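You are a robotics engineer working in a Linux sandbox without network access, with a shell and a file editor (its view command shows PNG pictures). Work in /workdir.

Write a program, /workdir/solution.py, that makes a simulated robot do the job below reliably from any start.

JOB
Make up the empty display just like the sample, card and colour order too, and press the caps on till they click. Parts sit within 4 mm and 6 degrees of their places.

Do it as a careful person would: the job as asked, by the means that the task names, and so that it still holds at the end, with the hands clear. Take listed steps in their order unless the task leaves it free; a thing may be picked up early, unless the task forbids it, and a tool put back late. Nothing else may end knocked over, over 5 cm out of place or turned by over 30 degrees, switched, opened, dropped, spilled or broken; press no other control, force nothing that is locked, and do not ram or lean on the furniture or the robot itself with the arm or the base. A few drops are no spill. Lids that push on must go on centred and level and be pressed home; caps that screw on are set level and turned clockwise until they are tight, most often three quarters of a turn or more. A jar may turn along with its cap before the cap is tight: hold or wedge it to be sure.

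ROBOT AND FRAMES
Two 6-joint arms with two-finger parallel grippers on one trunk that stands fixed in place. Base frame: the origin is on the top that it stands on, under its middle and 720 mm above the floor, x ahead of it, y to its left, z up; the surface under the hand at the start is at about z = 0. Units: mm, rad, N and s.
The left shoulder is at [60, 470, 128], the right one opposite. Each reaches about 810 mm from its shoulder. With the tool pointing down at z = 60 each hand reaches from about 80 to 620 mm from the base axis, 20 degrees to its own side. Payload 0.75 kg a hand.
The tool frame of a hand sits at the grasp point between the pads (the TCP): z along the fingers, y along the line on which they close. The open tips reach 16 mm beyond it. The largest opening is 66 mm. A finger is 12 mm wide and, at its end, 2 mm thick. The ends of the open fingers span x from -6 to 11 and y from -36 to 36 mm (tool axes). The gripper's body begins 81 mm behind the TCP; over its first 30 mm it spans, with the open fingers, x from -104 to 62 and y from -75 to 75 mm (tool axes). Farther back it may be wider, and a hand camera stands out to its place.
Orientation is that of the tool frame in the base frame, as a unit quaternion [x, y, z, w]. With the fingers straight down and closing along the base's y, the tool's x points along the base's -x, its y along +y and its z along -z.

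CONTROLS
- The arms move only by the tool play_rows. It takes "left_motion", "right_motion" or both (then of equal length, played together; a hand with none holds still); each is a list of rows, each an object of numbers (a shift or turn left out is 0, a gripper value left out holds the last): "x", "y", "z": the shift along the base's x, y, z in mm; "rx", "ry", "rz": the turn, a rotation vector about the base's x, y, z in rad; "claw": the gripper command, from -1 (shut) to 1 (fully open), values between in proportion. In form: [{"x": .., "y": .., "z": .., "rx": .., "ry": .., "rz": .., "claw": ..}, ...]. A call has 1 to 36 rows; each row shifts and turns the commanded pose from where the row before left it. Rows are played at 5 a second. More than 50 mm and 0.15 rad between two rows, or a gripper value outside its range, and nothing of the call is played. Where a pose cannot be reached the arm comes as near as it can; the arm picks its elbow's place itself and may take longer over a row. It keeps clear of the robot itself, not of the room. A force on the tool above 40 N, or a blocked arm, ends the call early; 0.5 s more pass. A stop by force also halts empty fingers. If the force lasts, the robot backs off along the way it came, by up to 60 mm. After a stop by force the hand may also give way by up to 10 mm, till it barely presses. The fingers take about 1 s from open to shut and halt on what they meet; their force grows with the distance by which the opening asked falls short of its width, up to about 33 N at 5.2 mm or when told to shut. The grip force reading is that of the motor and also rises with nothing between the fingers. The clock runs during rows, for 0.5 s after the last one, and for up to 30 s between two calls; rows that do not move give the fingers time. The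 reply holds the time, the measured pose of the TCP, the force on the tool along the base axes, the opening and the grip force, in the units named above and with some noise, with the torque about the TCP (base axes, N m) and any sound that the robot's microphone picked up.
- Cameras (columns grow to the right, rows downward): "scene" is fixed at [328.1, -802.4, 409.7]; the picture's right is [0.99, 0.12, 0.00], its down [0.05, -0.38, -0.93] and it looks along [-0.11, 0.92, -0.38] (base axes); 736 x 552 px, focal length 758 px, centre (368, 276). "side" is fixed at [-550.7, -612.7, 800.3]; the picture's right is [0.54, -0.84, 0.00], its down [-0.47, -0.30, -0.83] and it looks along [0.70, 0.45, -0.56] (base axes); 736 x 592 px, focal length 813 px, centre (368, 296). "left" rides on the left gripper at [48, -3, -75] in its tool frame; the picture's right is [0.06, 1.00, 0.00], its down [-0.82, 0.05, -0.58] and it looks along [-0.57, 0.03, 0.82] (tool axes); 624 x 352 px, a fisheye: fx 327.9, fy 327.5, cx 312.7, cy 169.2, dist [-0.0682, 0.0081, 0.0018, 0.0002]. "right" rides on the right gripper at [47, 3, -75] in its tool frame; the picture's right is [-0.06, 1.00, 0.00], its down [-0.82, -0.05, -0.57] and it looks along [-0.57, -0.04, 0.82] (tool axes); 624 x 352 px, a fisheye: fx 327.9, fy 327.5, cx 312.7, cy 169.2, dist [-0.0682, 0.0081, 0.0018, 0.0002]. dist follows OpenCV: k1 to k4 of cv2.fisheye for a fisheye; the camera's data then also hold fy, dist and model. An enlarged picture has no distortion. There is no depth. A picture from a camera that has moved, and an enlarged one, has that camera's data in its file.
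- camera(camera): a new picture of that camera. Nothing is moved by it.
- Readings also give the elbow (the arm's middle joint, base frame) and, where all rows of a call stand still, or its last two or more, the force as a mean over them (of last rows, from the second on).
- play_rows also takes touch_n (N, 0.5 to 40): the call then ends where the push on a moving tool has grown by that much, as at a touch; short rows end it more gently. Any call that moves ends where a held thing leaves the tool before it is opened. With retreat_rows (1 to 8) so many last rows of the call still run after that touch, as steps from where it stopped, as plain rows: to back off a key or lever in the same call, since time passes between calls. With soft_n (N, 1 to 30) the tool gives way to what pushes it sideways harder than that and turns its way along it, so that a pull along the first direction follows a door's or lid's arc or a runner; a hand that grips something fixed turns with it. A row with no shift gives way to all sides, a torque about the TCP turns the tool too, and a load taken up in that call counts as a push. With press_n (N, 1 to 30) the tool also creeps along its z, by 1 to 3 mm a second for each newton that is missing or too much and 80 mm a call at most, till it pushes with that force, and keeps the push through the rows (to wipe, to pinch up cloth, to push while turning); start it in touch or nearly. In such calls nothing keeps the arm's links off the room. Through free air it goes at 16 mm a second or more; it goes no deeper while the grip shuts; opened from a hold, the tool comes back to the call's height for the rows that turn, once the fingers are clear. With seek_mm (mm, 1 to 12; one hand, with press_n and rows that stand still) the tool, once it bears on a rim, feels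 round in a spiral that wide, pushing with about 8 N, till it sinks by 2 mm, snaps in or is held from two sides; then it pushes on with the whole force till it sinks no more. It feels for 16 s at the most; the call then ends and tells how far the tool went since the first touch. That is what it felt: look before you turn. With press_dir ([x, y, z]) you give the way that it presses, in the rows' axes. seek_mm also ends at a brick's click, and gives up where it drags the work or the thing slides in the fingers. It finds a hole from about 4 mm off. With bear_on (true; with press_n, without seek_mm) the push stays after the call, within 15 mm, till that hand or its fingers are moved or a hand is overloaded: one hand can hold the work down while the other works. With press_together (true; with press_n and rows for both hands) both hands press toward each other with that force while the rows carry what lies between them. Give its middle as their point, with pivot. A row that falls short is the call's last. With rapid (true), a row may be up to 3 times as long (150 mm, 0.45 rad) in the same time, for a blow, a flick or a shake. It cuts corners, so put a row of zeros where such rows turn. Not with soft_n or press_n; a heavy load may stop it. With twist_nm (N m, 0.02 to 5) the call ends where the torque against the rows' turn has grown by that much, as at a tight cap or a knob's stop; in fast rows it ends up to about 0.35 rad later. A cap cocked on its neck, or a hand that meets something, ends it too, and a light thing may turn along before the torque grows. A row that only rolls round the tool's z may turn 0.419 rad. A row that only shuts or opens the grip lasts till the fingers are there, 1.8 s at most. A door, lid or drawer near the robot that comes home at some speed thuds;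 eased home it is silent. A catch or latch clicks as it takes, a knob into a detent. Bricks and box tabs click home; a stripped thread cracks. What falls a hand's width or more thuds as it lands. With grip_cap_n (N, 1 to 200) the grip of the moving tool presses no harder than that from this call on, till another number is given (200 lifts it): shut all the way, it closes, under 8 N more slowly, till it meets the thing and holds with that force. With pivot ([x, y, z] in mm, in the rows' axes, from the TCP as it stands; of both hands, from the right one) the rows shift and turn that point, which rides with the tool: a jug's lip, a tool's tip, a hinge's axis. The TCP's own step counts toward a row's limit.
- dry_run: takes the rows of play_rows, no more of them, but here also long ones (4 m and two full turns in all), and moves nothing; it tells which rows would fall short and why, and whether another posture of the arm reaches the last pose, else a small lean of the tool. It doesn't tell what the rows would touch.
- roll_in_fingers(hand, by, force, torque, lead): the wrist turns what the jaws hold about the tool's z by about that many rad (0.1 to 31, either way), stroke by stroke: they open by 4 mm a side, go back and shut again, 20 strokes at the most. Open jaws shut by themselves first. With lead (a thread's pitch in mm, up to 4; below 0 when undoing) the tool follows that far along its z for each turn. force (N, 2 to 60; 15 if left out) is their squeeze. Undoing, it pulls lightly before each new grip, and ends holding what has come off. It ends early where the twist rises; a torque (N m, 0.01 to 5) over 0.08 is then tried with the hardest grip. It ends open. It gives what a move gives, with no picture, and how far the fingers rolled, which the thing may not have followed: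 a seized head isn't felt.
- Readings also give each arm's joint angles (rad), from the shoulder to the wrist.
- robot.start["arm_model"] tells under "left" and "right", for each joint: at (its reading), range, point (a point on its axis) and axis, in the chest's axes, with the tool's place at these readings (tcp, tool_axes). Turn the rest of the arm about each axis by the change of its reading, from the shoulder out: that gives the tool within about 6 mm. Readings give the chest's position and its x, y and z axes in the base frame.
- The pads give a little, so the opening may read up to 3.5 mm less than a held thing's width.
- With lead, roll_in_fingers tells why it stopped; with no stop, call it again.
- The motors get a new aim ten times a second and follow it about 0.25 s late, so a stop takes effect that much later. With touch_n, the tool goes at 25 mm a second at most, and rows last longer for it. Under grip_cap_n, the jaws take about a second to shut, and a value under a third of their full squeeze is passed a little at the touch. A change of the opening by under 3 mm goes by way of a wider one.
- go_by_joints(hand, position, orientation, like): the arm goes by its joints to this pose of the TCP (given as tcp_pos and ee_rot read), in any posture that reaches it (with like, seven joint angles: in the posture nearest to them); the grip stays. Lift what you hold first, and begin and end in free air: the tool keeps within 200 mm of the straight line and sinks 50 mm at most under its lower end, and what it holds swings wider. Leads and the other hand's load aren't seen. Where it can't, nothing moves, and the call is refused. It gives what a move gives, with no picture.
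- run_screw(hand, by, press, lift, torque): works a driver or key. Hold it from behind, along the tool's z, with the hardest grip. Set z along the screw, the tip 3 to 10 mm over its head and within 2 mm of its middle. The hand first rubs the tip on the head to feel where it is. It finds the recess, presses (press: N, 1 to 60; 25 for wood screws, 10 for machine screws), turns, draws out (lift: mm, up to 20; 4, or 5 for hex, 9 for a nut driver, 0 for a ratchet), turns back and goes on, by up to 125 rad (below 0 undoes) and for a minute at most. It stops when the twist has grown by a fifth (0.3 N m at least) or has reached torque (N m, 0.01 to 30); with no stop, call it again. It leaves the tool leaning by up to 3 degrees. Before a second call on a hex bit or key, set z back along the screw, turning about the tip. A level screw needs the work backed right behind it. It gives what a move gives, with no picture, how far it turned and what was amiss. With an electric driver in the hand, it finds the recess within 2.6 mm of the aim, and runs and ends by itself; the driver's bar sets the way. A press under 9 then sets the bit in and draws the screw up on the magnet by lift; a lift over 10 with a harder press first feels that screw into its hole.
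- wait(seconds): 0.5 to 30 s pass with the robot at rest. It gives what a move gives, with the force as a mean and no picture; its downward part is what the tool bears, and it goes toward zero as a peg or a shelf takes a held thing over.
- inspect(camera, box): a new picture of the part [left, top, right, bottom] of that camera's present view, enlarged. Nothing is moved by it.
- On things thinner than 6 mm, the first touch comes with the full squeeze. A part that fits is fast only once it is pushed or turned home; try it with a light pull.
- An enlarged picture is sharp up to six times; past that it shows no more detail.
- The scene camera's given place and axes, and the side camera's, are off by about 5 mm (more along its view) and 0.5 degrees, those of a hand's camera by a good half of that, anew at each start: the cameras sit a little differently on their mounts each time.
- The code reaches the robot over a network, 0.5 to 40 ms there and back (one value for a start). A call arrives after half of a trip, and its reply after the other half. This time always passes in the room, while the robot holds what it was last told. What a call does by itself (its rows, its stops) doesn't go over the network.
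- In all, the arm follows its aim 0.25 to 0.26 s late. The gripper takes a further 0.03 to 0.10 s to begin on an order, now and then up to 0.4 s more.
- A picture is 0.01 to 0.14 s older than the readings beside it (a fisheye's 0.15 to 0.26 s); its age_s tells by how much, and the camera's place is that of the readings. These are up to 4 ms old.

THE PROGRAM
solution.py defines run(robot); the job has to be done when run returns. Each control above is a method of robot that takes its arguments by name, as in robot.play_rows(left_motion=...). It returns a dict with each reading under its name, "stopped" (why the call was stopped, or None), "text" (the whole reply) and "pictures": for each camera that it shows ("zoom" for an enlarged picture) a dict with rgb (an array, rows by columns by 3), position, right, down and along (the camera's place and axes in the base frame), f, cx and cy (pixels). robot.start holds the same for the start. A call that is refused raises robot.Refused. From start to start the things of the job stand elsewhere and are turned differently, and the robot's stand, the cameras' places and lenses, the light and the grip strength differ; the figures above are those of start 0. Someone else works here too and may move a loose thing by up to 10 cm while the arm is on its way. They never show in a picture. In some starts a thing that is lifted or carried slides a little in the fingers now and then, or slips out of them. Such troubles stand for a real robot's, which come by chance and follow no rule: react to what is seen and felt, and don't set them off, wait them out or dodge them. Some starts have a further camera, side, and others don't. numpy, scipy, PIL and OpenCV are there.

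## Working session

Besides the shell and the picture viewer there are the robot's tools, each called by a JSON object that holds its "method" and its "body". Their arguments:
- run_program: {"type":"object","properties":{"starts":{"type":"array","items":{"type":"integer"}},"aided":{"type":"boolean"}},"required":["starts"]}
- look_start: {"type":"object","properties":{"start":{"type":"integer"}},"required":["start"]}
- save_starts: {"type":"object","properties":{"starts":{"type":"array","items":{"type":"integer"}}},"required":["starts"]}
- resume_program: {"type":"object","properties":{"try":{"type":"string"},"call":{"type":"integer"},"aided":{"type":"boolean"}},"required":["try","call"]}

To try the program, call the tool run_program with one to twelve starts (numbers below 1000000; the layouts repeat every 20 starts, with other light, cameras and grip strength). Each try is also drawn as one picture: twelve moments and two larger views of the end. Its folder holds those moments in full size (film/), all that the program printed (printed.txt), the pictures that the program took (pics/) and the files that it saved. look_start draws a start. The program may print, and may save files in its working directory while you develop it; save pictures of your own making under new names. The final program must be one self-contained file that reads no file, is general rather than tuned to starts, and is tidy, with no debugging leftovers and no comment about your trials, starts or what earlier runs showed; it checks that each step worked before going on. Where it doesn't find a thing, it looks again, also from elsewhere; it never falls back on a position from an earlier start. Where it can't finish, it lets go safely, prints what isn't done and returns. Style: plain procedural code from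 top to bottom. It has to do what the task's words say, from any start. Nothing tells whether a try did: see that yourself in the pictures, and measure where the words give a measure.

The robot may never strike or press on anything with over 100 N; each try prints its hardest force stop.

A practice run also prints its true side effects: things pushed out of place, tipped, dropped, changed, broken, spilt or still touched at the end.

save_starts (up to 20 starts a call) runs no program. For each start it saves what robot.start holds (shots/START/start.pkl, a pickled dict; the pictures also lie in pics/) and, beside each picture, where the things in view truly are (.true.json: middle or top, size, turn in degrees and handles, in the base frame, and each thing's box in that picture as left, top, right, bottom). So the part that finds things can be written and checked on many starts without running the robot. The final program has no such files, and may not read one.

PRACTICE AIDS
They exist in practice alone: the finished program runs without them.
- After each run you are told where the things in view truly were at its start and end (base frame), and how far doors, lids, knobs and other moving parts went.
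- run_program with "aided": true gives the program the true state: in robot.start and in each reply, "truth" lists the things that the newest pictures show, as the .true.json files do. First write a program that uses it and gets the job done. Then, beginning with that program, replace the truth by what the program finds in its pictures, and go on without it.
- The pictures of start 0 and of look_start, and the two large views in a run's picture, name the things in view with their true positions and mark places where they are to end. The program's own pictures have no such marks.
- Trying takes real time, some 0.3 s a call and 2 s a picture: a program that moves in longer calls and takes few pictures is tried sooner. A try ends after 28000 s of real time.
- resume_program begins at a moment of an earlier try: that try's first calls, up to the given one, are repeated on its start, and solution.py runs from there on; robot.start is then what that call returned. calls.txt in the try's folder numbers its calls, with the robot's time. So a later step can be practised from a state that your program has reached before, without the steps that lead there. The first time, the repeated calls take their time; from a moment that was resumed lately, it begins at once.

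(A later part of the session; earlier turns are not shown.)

```bash
cd /workdir && sed -n 1230,1730p solution.py
```

```text
        for hand in HANDS:
            cost, grasps = pick_costs(hand, part, holds, part['T'])
            best = np.argsort(cost + costs)[:40 if part['kind'] == 'card' else 2]
            for k in best[np.isfinite(cost[best])]:
                onward = (plan_hand_over if part['kind'] == 'card' else plan_set_down)(hand, part, holds[k])[0]
                options.append((cost[k] + costs[k] + onward + 2, hand, grasps[k]))
    cost, hand, grasp = min(options, key=lambda option: option[0])
    if not np.isfinite(cost):
        raise Trouble(f"no hand can take the {part['name']} to its place")
    return hand, grasp


# ---------------------------------------------------------------- measuring from close by

# How far a thing may be from where it is thought to be: shifts along and turns about x, y and z.
STANDING = (4, 4, 1.5, .004, .004, .02)
BETWEEN_ARMS = (2.5, 2.5, 2, .007, .007, .01)
ON_TABLE = (3, 3, 1, .003, .003, .001)
IN_HOLE = (.4, .4, .6, .02, .02, .001)
IN_SLOT = (.6, .6, .6, .025, .005, .008)
IN_TUBE = (1.5, 1.5, 1, .008, .008, .001)
IN_FINGERS = (3, 1, 3, .015, .06, .015)
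LET_GO = {'tube': (.4, .4, 3, .02, .02, .001), 'cone': (1.5, 1.5, 3, .03, .03, .001),
          'cap': (1, 1, 2, .02, .02, .001), 'card': (.6, .6, 3, .025, .005, .008)}
ASKEW = (6, 1, 6, .03, .1, .01)
# How a part may have slid in the fingers: sideways, down and round the pads.
SLIDES = [(7, 0, 0), (-7, 0, 0), (0, -7, 0)] + [(0, down, angle) for down in (0, 8, 16, 24) for angle in (0, .17, -.17)]


def measure(name, views, spread, frame=None, start=None, least=.35):
    """Update a thing's pose from these views; tells whether it was seen about where it should be."""
    thing = things[name]
    found = fit(thing, views, spread, frame, start)
    seen = found['share'] > least and found['count'] > 12
    if seen:
        place_thing(name, found['T'])
    return seen


def measure_standing(name, views):
    """The same for a thing on the table, searching wider if need be."""
    spread = ON_TABLE if things[name]['kind'] == 'cap' else STANDING
    return any(measure(name, views, wider * np.array(spread), start=levelled(things[name]['T']), least=.45) for wider in (1, 2))


def measure_held(hand, views, spread=IN_FINGERS):
    """Update how the load sits in the fingers; where it is seen poorly, it may have slid farther."""
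    arm, part = arms[hand], things[arms[hand]['load']]
    tool = true_tool(hand, views[0]['q'] if views[0]['hand'] == hand else None)
    part['T'], pads = tool @ arm['hold'], tool @ shift(*GRIP_POINT)
    found, card = fit(part, views, spread, pads), part['kind'] == 'card'

    def between_pads(T):
        return distance(part['shapes'][0], apply(inv(T), pads[:3, 3])) < 6

    def merit(f):
        slide = np.linalg.norm(f['T'][:3, 3] - found['T'][:3, 3])
        return (f['share'] - .3) * f['count'] / max(found['count'], 1) - min(.12, slide * (.005 if card else .03))

    if found['share'] < (.85 if card else .7):
        starts = [shift(z=-down) @ pads @ shift(x) @ turn('y', angle) @ inv(pads) @ part['T'] for x, down, angle in SLIDES]
        slid = [fit(part, views, IN_FINGERS, pads, start) for start in starts if between_pads(start)]
        found = max([found] + [f for f in slid if between_pads(f['T'])], key=merit)
    if found['share'] < (.55 if card else .25):
        raise Trouble(f"the {part['name']} is not seen in the fingers")
    part['T'], arm['hold'] = found['T'], inv(tool) @ found['T']


def has_slid(hand, hold):
    """Whether the load now sits too differently in the fingers for what was planned with this hold."""
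    return np.linalg.norm(untwist(inv(hold) @ arms[hand]['hold']) / np.repeat([12, .1], 3)) > 1


def watch_seat(hand, part, along):
    """Put this hand's camera where it sees the block and a part over its seat, if it can along a level direction."""
    grip = GRIPS[part['kind']]
    over_seat = apply(seat_of(part), [(x, 0, grip['entry'] + z) for z in (5, 15, 30, 45) for x in (-grip['width'] / 2, grip['width'] / 2)])
    corners = apply(things['block']['T'], [(x, y, BLOCK_TOP + 4) for x in (-95, 95) for y in (-40, 40)])
    watch(hand, np.r_[over_seat, corners], part['name'], along)


def display_views(hand, part, point):
    """Look at a point of the display from this hand and from the other, and bring the views into line by the block.

    The other hand looks at a card twice, at its face and along its edge.
    """
    block, views, found_edges, edge_count = things['block'], [], 0, 1
    middle = (point + 2 * apply(block['T'], [0, 0, 50])) / 3
    taken = [look_at(hand, point, 200), look_at(other(hand), middle, 270)]
    if part['kind'] == 'card':
        watch_seat(other(hand), part, min(block['T'][:3, :2].T, key=lambda axis: abs(axis @ (middle - taken[1]['C'][:3, 3]))))
        taken.append(look_at(other(hand), middle, 270))
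    for view in taken:
        found = fit(block, [view], BETWEEN_ARMS if views else STANDING, start=levelled(block['T']))
        found_edges, edge_count = found_edges + found['share'] * found['count'], edge_count + found['count']
        if found['count'] > 40 and found['share'] > (.42 if found['count'] > 250 else .6):
            if views:
                view['C'] = block['T'] @ inv(found['T']) @ view['C']
            else:
                place_thing('block', found['T'])
            views.append(view)
    if not views or found_edges < .48 * edge_count:
        raise Trouble('the block is not where it was')
    return views


def measure_at_seat(hand, part, spread=IN_FINGERS):
    views = display_views(hand, part, part['T'][:3, 3])
    base = part['seat'][0]
    if base != 'block' and not measure(base, views, IN_HOLE, things[base]['T'] @ shift(z=13), least=.2):
        raise Trouble(f'{base} is not seen in the block')
    measure_held(hand, views, spread)


def grip_place(part):
    return apply(part['T'], [0, 0, GRIPS[part['kind']]['height']])


def height_over_seat(part):
    return apply(inv(seat_of(part)) @ part['T'], part['tip'])[2]


def tip_miss(part):
    """How far a part's tip is to the side of where it is aimed."""
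    return (apply(part['T'], part['tip']) - apply(seat_of(part) @ part['spin'], part['tip']))[:2]


def sits(part):
    """Whether a part's measured pose is that of its seat, and a cap has clicked."""
    off, middle = inv(seat_of(part)) @ part['T'], thing_balls(part)[:, :3].mean(0)
    return np.linalg.norm(apply(off, middle) - middle) < 4 and off[2, 2] > np.cos(.1) and (part['kind'] != 'cap' or part['clicked'])


# ---------------------------------------------------------------- handling the parts

# The torque that each joint gives for a radian between its aim and its place, in N mm.
STIFFNESS = np.array([150, 150, 260, 60, 100, 60]) * 1e3
# For each try at starting a part into its place: how it is shifted and turned.
ROUND_TRIES = ((0, 0, 0), (0, .7, .2), (0, -.7, -.2), (.7, 0, .1), (-.7, 0, -.1), (0, 1.5, .2), (0, -1.5, -.2))
CARD_TRIES = [(0, y, 0) for y in (0, .6, -.6, 1.3, -1.3, 0, 2, -2)]


def pick(hand, part, grasp):
    """Take a part from where it stands, or from the other hand, and lift it clear."""
    grip, arm, name, base = GRIPS[part['kind']], arms[hand], part['name'], part['on']
    travel(hand, joints_for(hand, shift(z=grip['hover']) @ part['T'] @ grasp), grip['width'] + 17, first=True)
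    for height in (grip['hover'] - 31, 0):
        if base not in HANDS:
            view = look_at(hand, grip_place(part), 150)
            if (height or not base) and not measure_standing(root_of(name), [view]):
                raise Trouble(f'the {root_of(name)} is not where it was')
            if base and not measure(name, [view], IN_SLOT if part['kind'] == 'card' else IN_HOLE, part['T'] @ shift(z=10)):
                raise Trouble(f'the {name} is not where it was')
        settle(hand, shift(z=height) @ part['T'] @ grasp, sideways=2.5 if height else 1., upright=4 if height else 1.5)
    set_opening(hand, 0, 6, grip_cap_n=grip['force'])
    if not grip_holds(hand, part):
        set_opening(hand, 0, 6)
    if not grip_holds(hand, part):
        raise Trouble(f'the fingers missed the {name}')
    if base in HANDS:
        let_go(base, hand)
    hold = inv(true_tool(hand)) @ part['T']
    off_centre = apply(hold @ grasp, GRIP_POINT)[1]
    arm.update(load=name, hold=shift(y=-off_centre) @ hold)
    part['on'] = hand
    if base in HANDS:
        return park(base)
    rise(hand, LIFT, 16)


def let_go(hand, on):
    """Open the fingers a little and lift the hand clear."""
    part = things[arms[hand]['load']]
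    arms[hand]['load'], part['on'] = None, on
    opening = GRIPS[part['kind']]['width'] + 10
    set_opening(hand, opening)
    if arms[hand]['opening'] < opening - 3:
        set_opening(hand, opening)
    rise(hand, GRIPS[part['kind']]['hover'])


def dip(hand, depth):
    """Lower the tool by the shoulder alone, so that a part that meets something presses lightly and does not skid."""
    arm = arms[hand]
    start = arm['q'] + arm['sag'] + SHOULDER * arm['band']
    start[1] = max(start[1], arm['aim'][1])
    depth = max(depth, 2)
    aims = between(start, start - SHOULDER * depth / tool_motion(hand, arm['q'])[1, 2], int(depth / 2.5) + 2)
    play(hand, [*in_rows(hand, aims[:1], 30), *aims[1:], aims[-1]])
    arm['way'] = 1


def tool_at(hand, part, height):
    """The tool's pose with the held part so high over its seat."""
    return seat_of(part) @ shift(z=height) @ part['spin'] @ inv(arms[hand]['hold'])


def line_up(hand, part, drift, sideways):
    """Bring a part's tip to just over its place, on the arc along which a dip that drifts so far will take it in."""
    grip, tip = GRIPS[part['kind']], apply(arms[hand]['hold'], part['tip'])
    q = joints_for(hand, shift(*-drift) @ tool_at(hand, part, grip['entry'] - grip['lead']))
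    way = (apply(true_tool(hand, q + SHOULDER * .001), tip) - apply(true_tool(hand, q), tip)) / .001
    settle(hand, true_tool(hand, q + SHOULDER * (grip['lead'] + 4.5) / way[2]), tip, sideways, 2, way[:2] / way[2])


def enter(hand, part, tries):
    """Start a held part into its hole or slot or over its tube; where it catches, lift it and aim again."""
    grip, arm, spin, drift = GRIPS[part['kind']], arms[hand], part['spin'], np.zeros(2)
    glide(hand, tool_at(hand, part, grip['entry'] + 12))
    for x, y, angle in tries:
        turned = spin @ turn('z', angle)
        part['spin'] = shift(x, y) @ (turned if seat_costs(hand, part, arm['hold'][None], turned[None]) < np.inf else spin)
        line_up(hand, part, drift, 1)
        measure_at_seat(hand, part, np.array(IN_FINGERS) / 2)
        line_up(hand, part, drift, .4)
        for _ in range(2):
            dip(hand, height_over_seat(part) - grip['entry'] + grip['lead'] + 8)
            if part['kind'] == 'card' or np.linalg.norm(tip_miss(part)) > 6:
                measure_at_seat(hand, part)
            depth = grip['entry'] - height_over_seat(part)
            if depth > grip['lead'] + 5.2 or part['clicked']:
                return
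            if depth < 1.6:
                break
        drift = np.clip(drift + tip_miss(part) / 2, -2, 2)
        nudge(hand, shift(z=max(4, depth + 4)) @ true_tool(hand), learn=False)
    raise Trouble(f"the {part['name']} does not go in")


def corner_first(corner, inset, tilt):
    """The card's pose against its seat when it is tilted about a lower corner that is so far in from its place."""
    side = np.sign(corner[0])
    return shift(x=corner[0] - side * inset) @ turn('y', side * tilt) @ shift(*-corner)


def enter_slot(hand, card):
    """Put one corner of the card into the slot, slide it to the slot's end and swing the other corner in."""
    corners, entry = np.array([[60., 0, 0], [-60, 0, 0]]), GRIPS['card']['entry']
    spins = np.array([corner_first(corner, 8, .12) for corner in corners])
    k = seat_costs(hand, card, arms[hand]['hold'][None], spins).argmin()
    card.update(tip=corners[k], spin=spins[k])
    enter(hand, card, CARD_TRIES)
    for _ in range(3):
        for tilt in (.12, .12, .06, 0):
            card['spin'] = corner_first(corners[k], -1.5, tilt)
            nudge(hand, tool_at(hand, card, entry - 8), learn=False)
        measure_at_seat(hand, card)
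        depths = entry - apply(inv(seat_of(card)) @ card['T'], corners)[:, 2]
        if depths.min() > 2:
            return card.update(tip=corners[depths.argmin()], spin=np.eye(4))
        if depths[k] < 2:
            break
    raise Trouble('the card does not go into its slot')


def lower(hand, part, goal, step):
    """Lower a part that has started into its place, until it is at most the goal over its seat or goes no farther."""
    halts = 0
    for _ in range(8):
        height = height_over_seat(part)
        if height < goal + 2.5 or part['clicked'] or halts == 3:
            break
        nudge(hand, tool_at(hand, part, max(height - step, goal + 1)), learn=part['kind'] == 'cone')
        if height_over_seat(part) > height - 1.5:
            dip(hand, 4)
            halts += 1


def feed_in(hand, cone):
    """Lower a cone into its tube until the fingers are just over the rim, and centre it there."""
    arm, entry = arms[hand], GRIPS['cone']['entry']
    glide(hand, tool_at(hand, cone, entry + 10))
    measure_at_seat(hand, cone, np.array(IN_FINGERS) / 2)
    settle(hand, tool_at(hand, cone, entry + 6), arm['hold'][:3, 3])
    heights = np.arange(entry - 14, 10, -1.)
    q = joints_for(hand, tool_at(hand, cone, heights))
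    free = np.minimum(*(clearance(hand, q, arm['opening'] + more, other_arm=False) for more in (0, 12))) > 5
    lower(hand, cone, heights[np.cumprod(free[1:]).sum()], 20)
    views = display_views(hand, cone, grip_place(cone))
    if measure(cone['name'], views, IN_TUBE, cone['T'] @ shift(z=CONE_LENGTH / 2), least=.5):
        arm['hold'] = inv(true_tool(hand)) @ cone['T']
    settle(hand, tool_at(hand, cone, height_over_seat(cone)), apply(arm['hold'], [0, 0, CONE_LENGTH / 2]), .6, 3)


def press_home(hand, cap):
    """Push a held cap down, harder and harder, until it clicks."""
    arm = arms[hand]
    start = arm['q'] + arm['sag'] + SHOULDER * arm['band']
    for force in (5, 10, 15, 20, 26, 32):
        if cap['clicked']:
            break
        aim = start - force * tool_motion(hand, arm['q'])[:, 2] / STIFFNESS
        play(hand, [*in_rows(hand, [aim], 6), aim])
    play(hand, in_rows(hand, [arm['q'] + arm['sag']], 30))
    if not cap['clicked']:
        raise Trouble(f"the {cap['name']} does not click")


def put(hand, part):
    """Take a held part to its seat and put it in; one that has slid far in the fingers is left to be planned anew."""
    grip, arm, name = GRIPS[part['kind']], arms[hand], part['name']
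    hovers = [joints_for(hand, tool_at(hand, part, grip['entry'] + z)) for z in ((90, 70, 50, 35) if part['seat'][0] == 'block' else (35,))]
    travel(hand, next((q for q in hovers if strain(q) < .5), hovers[-1]), first=True)
    watch_seat(other(hand), part, true_tool(hand)[:3, 1])
    planned = arm['hold']
    measure_at_seat(hand, part)
    if has_slid(hand, planned):
        return
    if part['kind'] == 'cone':
        feed_in(hand, part)
    else:
        if part['kind'] == 'card':
            enter_slot(hand, part)
        else:
            enter(hand, part, ROUND_TRIES)
        lower(hand, part, grip['release'], 8)
    if part['kind'] == 'cap':
        press_home(hand, part)
    elif height_over_seat(part) > grip['entry'] - 12:
        raise Trouble(f'the {name} sticks on its way in')
    let_go(hand, part['seat'][0])
    part['T'] = seat_of(part)
    part['done'] = measure(name, display_views(hand, part, grip_place(part)), LET_GO[part['kind']], least=.45) and sits(part)
    if not part['done']:
        raise Trouble(f'the {name} does not sit in its place')


def hand_over(giver, card):
    """Pass the card to the other hand; one that has slid far in the fingers is left to be planned anew."""
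    planned = arms[giver]['hold']
    cost, place, grasp = plan_hand_over(giver, card, planned)
    if not np.isfinite(cost):
        raise Trouble('the card cannot be passed to the other hand')
    travel(giver, joints_for(giver, place @ inv(planned)), first=True)
    watch(other(giver), apply(card['T'], thing_balls(card)[::4, :3]), 'card', card['T'][:3, 1])
    measure_held(giver, [look_at(other(giver), apply(card['T'], [0, 0, 75]), 240)], np.array(IN_FINGERS) * [1, 2, 1, 1, 1, 1])
    if not has_slid(giver, planned):
        pick(other(giver), card, grasp)


def set_down(hand, part, anew=True):
    """Stand a held part on the table; anew, where it can be picked up again to go to its seat."""
    cost, T = plan_set_down(hand, part, arms[hand]['hold'], anew)
    if not np.isfinite(cost):
        raise Trouble(f"there is no place to set the {part['name']} down")
    travel(hand, joints_for(hand, shift(z=LIFT) @ T @ inv(arms[hand]['hold'])), first=True)
    settle(hand, shift(z=5) @ T @ inv(arms[hand]['hold']), sideways=3)
    dip(hand, part['T'][2, 3] + 3)
    let_go(hand, None)
    part['T'] = flat(*part['T'][:2, 3], 0.)


def bring(part):
    """One go at taking a part towards its seat."""
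    if part['name'] not in things:
        raise Trouble(f"the {part['name']} is not found")
    if part['on'] not in HANDS:
        hand, grasp = plan_pick(part)
        pick(hand, part, grasp)
    hand = part['on']
    cost, spins = put_costs(hand, part, arms[hand]['hold'][None])
    if np.isfinite(cost[0]):
        part.update(spin=spins[0], tip=np.zeros(3))
        put(hand, part)
    elif part['kind'] == 'card':
        hand_over(hand, part)
    else:
        set_down(hand, part)


# ---------------------------------------------------------------- putting trouble right

def withdraw(hand):
    """Take a hand out of the way; it keeps a loose part that it still holds."""
    arm, part = arms[hand], things.get(arms[hand]['load'])
    if part and part['clicked']:
        let_go(hand, part['seat'][0])
    elif part:
        with suppress(Trouble):
            set_opening(hand, 0, 6)
    if not arm['load'] and arm['opening'] < 24:
        set_opening(hand, arm['opening'] + 10)
    if true_tool(hand)[2, 3] < 200:
        rise(hand, 60, learn=False)
    park(hand)


def take_stock(views):
    """Check that the things on the table stand where they stood, and search for those that do not."""
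    standing = [thing for thing in things.values() if thing['kind'] in FOOTPRINTS and thing['kind'] != 'sample' and not thing['on']]
    moved = [thing for thing in standing if not measure_standing(thing['name'], best_views(views, thing['T'], thing['name']))]
    families = [{name: things.pop(name) for name in family(thing['name'])} for thing in moved]
    for thing, members in zip(moved, families):
        x, y = thing['T'][:2, 3]
        reach = 130 + FOOTPRINTS[thing['kind']][1] / 2
        found = find(thing['name'], thing['kind'], views, (x - reach, x + reach, y - reach, y + reach), look=thing['colour'])
        if found or thing['kind'] != 'cap':
            things.update(members)
        if found:
            period = FOOTPRINTS[thing['kind']][3]
            place_thing(thing['name'], found['T'] @ turn('z', -period * np.round(yaw_of(inv(thing['T']) @ found['T']) / period)))


def is_at(part, base, place):
    """Look from close by whether a part stands at this place in or on a base."""
    things[part['name']] = part
    part.update(T=things[base]['T'] @ place, on=base)
    X, card = apply(part['T'], thing_balls(part)[:, :3]), part['kind'] == 'card'
    hand = min((hand for hand in HANDS if not arms[hand]['load']), key=lambda hand: np.linalg.norm(X[0] - shoulder(hand)))
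    watch(hand, X, part['name'], part['T'][:3, 1] if card else None)
    view = look_at(hand, X.mean(0), 240)
    park(hand)
    measure_standing(root_of(base), [view])
    seen = measure(part['name'], [view], LET_GO[part['kind']], least=.6 if card else .45)
    if card and not seen:
        seen = measure('card', [view], ASKEW, part['T'] @ shift(z=CARD_HEIGHT / 2), part['T'] @ shift(z=12), least=.6)
    if not seen:
        job['poor views'].append(view['C'][:3, 3])
    return seen


def locate(part, views):
    """Find a part that is in no hand: at its seat, where it came from, or on the table."""
    if is_at(part, *part['seat']):
        part['done'] = sits(part)
    elif not (part['home'] and is_at(part, *part['home'])):
        del things[part['name']]
        found = part['kind'] == 'cap' and find(part['name'], 'cap', views, look=part['colour'])
        if found:
            part.update(T=found['T'], on=None)
            things[part['name']] = part


def recover(part):
    """After trouble with a part: clear the hands away, look at everything again and find the part."""
    job['poor views'] += [true_camera(hand)[:3, 3] for hand in HANDS]
    for hand in sorted(HANDS, key=lambda hand: -true_tool(hand)[2, 3]):
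        withdraw(hand)
    views = survey_views()
    take_stock(views)
    if part['on'] not in HANDS:
        locate(part, views)


# ---------------------------------------------------------------- the job

def list_parts():
    """The parts in the order in which they go in, each with its seat and the parts that must be in before it."""
    parts = []

    def add(name, kind, seat, after=(), colour=None):
        part = things.get(name) or new_thing(name, kind, None, colour=colour)
        home = part['on'] and (part['on'], inv(things[part['on']]['T']) @ part['T'])
        part.update(seat=seat, home=home, after=after, done=False, clicked=False)
        parts.append(part)
        return part

    tubes = [add(f'tube {k + 1}', 'tube', ('block', shift(*at, 8))) for k, at in enumerate(HOLES)]
    cones = [add(f'{colour} cone', 'cone', (tube['name'], shift(z=4)), [tube], colour) for tube, colour in zip(tubes, job['order'])]
    for tube, cone in zip(tubes, cones):
        add(f"{cone['colour']} cap", 'cap', (tube['name'], shift(z=81)), [tube, cone], cone['colour'])
    add('card', 'card', ('block', flat(0, SLOT_Y, job['card turn'], 8)))
    return parts


def work_on(part):
    """Bring a part to its seat, looking again after each trouble; one that will not go in is set down."""
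    failures, job['poor views'] = (Trouble, job['robot'].Refused), []
    for _ in range(8):
        try:
            bring(part)
        except failures as trouble:
            print(f'Looking again: {trouble}.')
            with suppress(*failures):
                recover(part)
        if part['done']:
            return
    if part['on'] in HANDS:
        with suppress(*failures):
            set_down(part['on'], part, anew=False)


def run(robot):
    for store in (arms, things, job):
        store.clear()
    job.update(robot=robot, surveys=0)
    start_arms(robot.start)
    try:
        survey()
    except (Trouble, robot.Refused) as trouble:
        print(f'Nothing is done: {trouble}.')
        return
    parts = list_parts()
    for part in parts:
        if all(earlier['done'] for earlier in part['after']) and not any(arm['load'] for arm in arms.values()):
            work_on(part)
    for hand in HANDS:
        with suppress(Trouble, robot.Refused):
            withdraw(hand)
    missing = [part['name'] for part in parts if not part['done']]
    print(f"Not in place: {', '.join(missing)}." if missing else 'The display is made up.')
```

```bash
cd /workdir && cp solution.py /tmp/final_before.py && awk 'length>128{print FILENAME":"FNR": "$0}' src/[a-y]_*.py | grep -v '#DEV'; grep -n 'look' src/d_find.py src/g_survey.py src/j_recover.py | grep -v '"""' ; tail -3 src/e_room.py; head -3 src/f_move.py
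```

```text
src/b_shapes.py:49: SIZES = {'block': 120, 'sample': 175, 'tube rack': 80, 'cone rack': 75, 'holder': 85, 'card': 165, 'tube': 100, 'cone': 90, 'cap': 25}
src/c_vision.py:95:     strip = uv[:, None, None] + steps[:, None, None] * normal[:, None, None] + np.array([-1.5, 0, 1.5])[:, None] * tangent[:, None, None]
src/c_vision.py:111:         small = cv2.GaussianBlur(cv2.resize(view['img'], None, fx=1 / step, fy=1 / step, interpolation=cv2.INTER_AREA), (0, 0), .9)
src/c_vision.py:121:     both, pale = (np.array([image[..., v + 1:v + 34, u + 1:u + 34].T for u, v in (uv / step).astype(int)]) for image in gradients(view, step))
src/c_vision.py:168:             miss = np.concatenate([np.sum((in_picture(view, T, E)[0] - found) * normal, 1) for view, E, found, normal, _ in seen])
src/c_vision.py:169:             J = np.concatenate([np.einsum('ni,nij->nj', normal, picture_motion(view, T, E, frame)) for view, E, _, normal, _ in seen])
src/d_find.py:61:     return sorted(views, key=lambda view: -in_sight(view, around, skip).mean() / np.linalg.norm(view['C'][:3, 3] - T[:3, 3]))[:5]
src/e_room.py:9: BODY_BALLS = np.array([(0, y, -86, 22) for y in (-56, -28, 0, 28, 56)] + [(48, 0, -88, 22), (28, 0, -105, 25), (-45, 0, -112, 27)]
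src/e_room.py:126:     for a, b in sorted(((a, b) for a in firsts for b in lasts), key=lambda pair: 30 * max(pair[0][0], pair[1][0]) + pair[0][1] + pair[1][1]):
src/e_room.py:128:             best = min(best, (max(a[0], b[0], shortfall(a[3], b[3])), [a[2], a[3], b[3], b[2], goal]), key=lambda option: option[0])
src/f_move.py:66:     way = np.r_[0, np.cumsum(np.maximum(np.linalg.norm(change[:, :3], axis=1), np.linalg.norm(change[:, 3:], axis=1) * 300) + 1e-9)]
src/f_move.py:100:             note(job['robot'].go_by_joints(hand=hand, position=T[:3, 3].tolist(), orientation=Rotation.from_matrix(T[:3, :3]).as_quat().tolist(),
src/f_move.py:189:     tools = pose(p=point) @ turn('z', azimuth) @ turn('y', 1.5 * np.pi - elevation) @ shift(z=-away) @ turn('z', roll) @ inv(SIGHT)
src/f_move.py:193:     cost = strain(q) + np.linalg.norm(to_point, axis=1) / 400 + .1 * abs(q - arm['q']).sum(1) + .25 * np.minimum(np.arange(len(q)), 1)
src/g_survey.py:27:         shapes += [dict(form='line', ends=(np.array(edge[:2]) + gap) * mirror, inward=edge[2] * mirror, tint=DARK) for edge in FINGER_EDGES]
src/g_survey.py:29:     found = max((fit(dict(name='fingers', shapes=shapes), [dict(view, opening=200.)], (2.5, 2.5, 3, .001, .001, .006), view['C'],
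src/g_survey.py:74:     """Calibrate the arms and find the block, the sample, the racks and the card's holder; gives the names of those not found."""
src/g_survey.py:77:         for least, spread in ((.55, (12, 12, 8, .03, .03, .04)), (.5, (4, 4, 3, .012, .012, .015)), (.45, (2, 2, 2, .008, .008, .01))):
src/h_plan.py:26:     lean, x, flip = (a.ravel() for a in np.meshgrid(np.radians(grip['leans']), (-46., -23, 0, 23, 46) if card else 0., (0, np.pi) if card else 0.))
src/h_plan.py:82:     apart = np.min([balls_apart(tool_balls(shift(z=z) @ inv(holds), 19), tool_balls(inv(hold), 12)) for z in np.linspace(-hover, hover, 5)], 0)
src/h_plan.py:84:     places = flat(*(a.ravel() for a in np.meshgrid((200., 280, 360), (-100., 0, 100), np.radians(np.arange(0, 360, 30.)))), 135.)
src/h_plan.py:87:     cost = giving[:, None] + costs[best] + pose_costs(other(giver), places[:, None] @ inv(holds[best]), (0, hover), 19, ('card',))
src/i_work.py:70:     over_seat = apply(seat_of(part), [(x, 0, grip['entry'] + z) for z in (5, 15, 30, 45) for x in (-grip['width'] / 2, grip['width'] / 2)])
src/i_work.py:127:     return np.linalg.norm(apply(off, middle) - middle) < 4 and off[2, 2] > np.cos(.1) and (part['kind'] != 'cap' or part['clicked'])
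src/i_work.py:307:     hovers = [joints_for(hand, tool_at(hand, part, grip['entry'] + z)) for z in ((90, 70, 50, 35) if part['seat'][0] == 'block' else (35,))]
src/j_recover.py:20:     standing = [thing for thing in things.values() if thing['kind'] in FOOTPRINTS and thing['kind'] != 'sample' and not thing['on']]
src/j_recover.py:32:             place_thing(thing['name'], found['T'] @ turn('z', -period * np.round(yaw_of(inv(thing['T']) @ found['T']) / period)))
src/y_run.py:15:     cones = [add(f'{colour} cone', 'cone', (tube['name'], shift(z=4)), [tube], colour) for tube, colour in zip(tubes, job['order'])]
src/d_find.py:2:# For each thing: the height of its top, its length and width there, and the turns that look different.
src/d_find.py:8:def likeness(colours, look):
src/d_find.py:11:    if look in ('tube rack', 'white'):
src/d_find.py:14:    elif look == 'pink':
src/d_find.py:16:    elif look == 'green':
src/d_find.py:30:def likely_places(kind, look, views, area, skip=None):
src/d_find.py:34:    like = likeness(colours, look)
src/d_find.py:64:def find(name, kind, views, area=TABLE, spread=(6, 6, .5, .003, .003, .06), look=None):
src/d_find.py:67:    probe, fits = dict(name=name, kind=kind, shapes=shapes_of(kind, look) + card), []
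src/d_find.py:68:    for T in likely_places(kind, look or kind, views, area, name):
src/g_survey.py:45:            measure_mount(hand, look(hand, (140, 60, 484, 290)))
src/g_survey.py:49:            views.append(look(hand))
src/g_survey.py:114:        found = find(colour + ' cap', 'cap', views, look=colour)
src/j_recover.py:26:        found = find(thing['name'], thing['kind'], views, (x - reach, x + reach, y - reach, y + reach), look=thing['colour'])
src/j_recover.py:42:    view = look_at(hand, X.mean(0), 240)
src/j_recover.py:59:        found = part['kind'] == 'cap' and find(part['name'], 'cap', views, look=part['colour'])
        if max(a[0], b[0]) < best[0]:
            best = min(best, (max(a[0], b[0], shortfall(a[3], b[3])), [a[2], a[3], b[3], b[2], goal]), key=lambda option: option[0])
    return best[1]
# ---------------------------------------------------------------- moving

# A joint comes to rest short of its aim: by its sag, and by its friction band against the way it moved.
```

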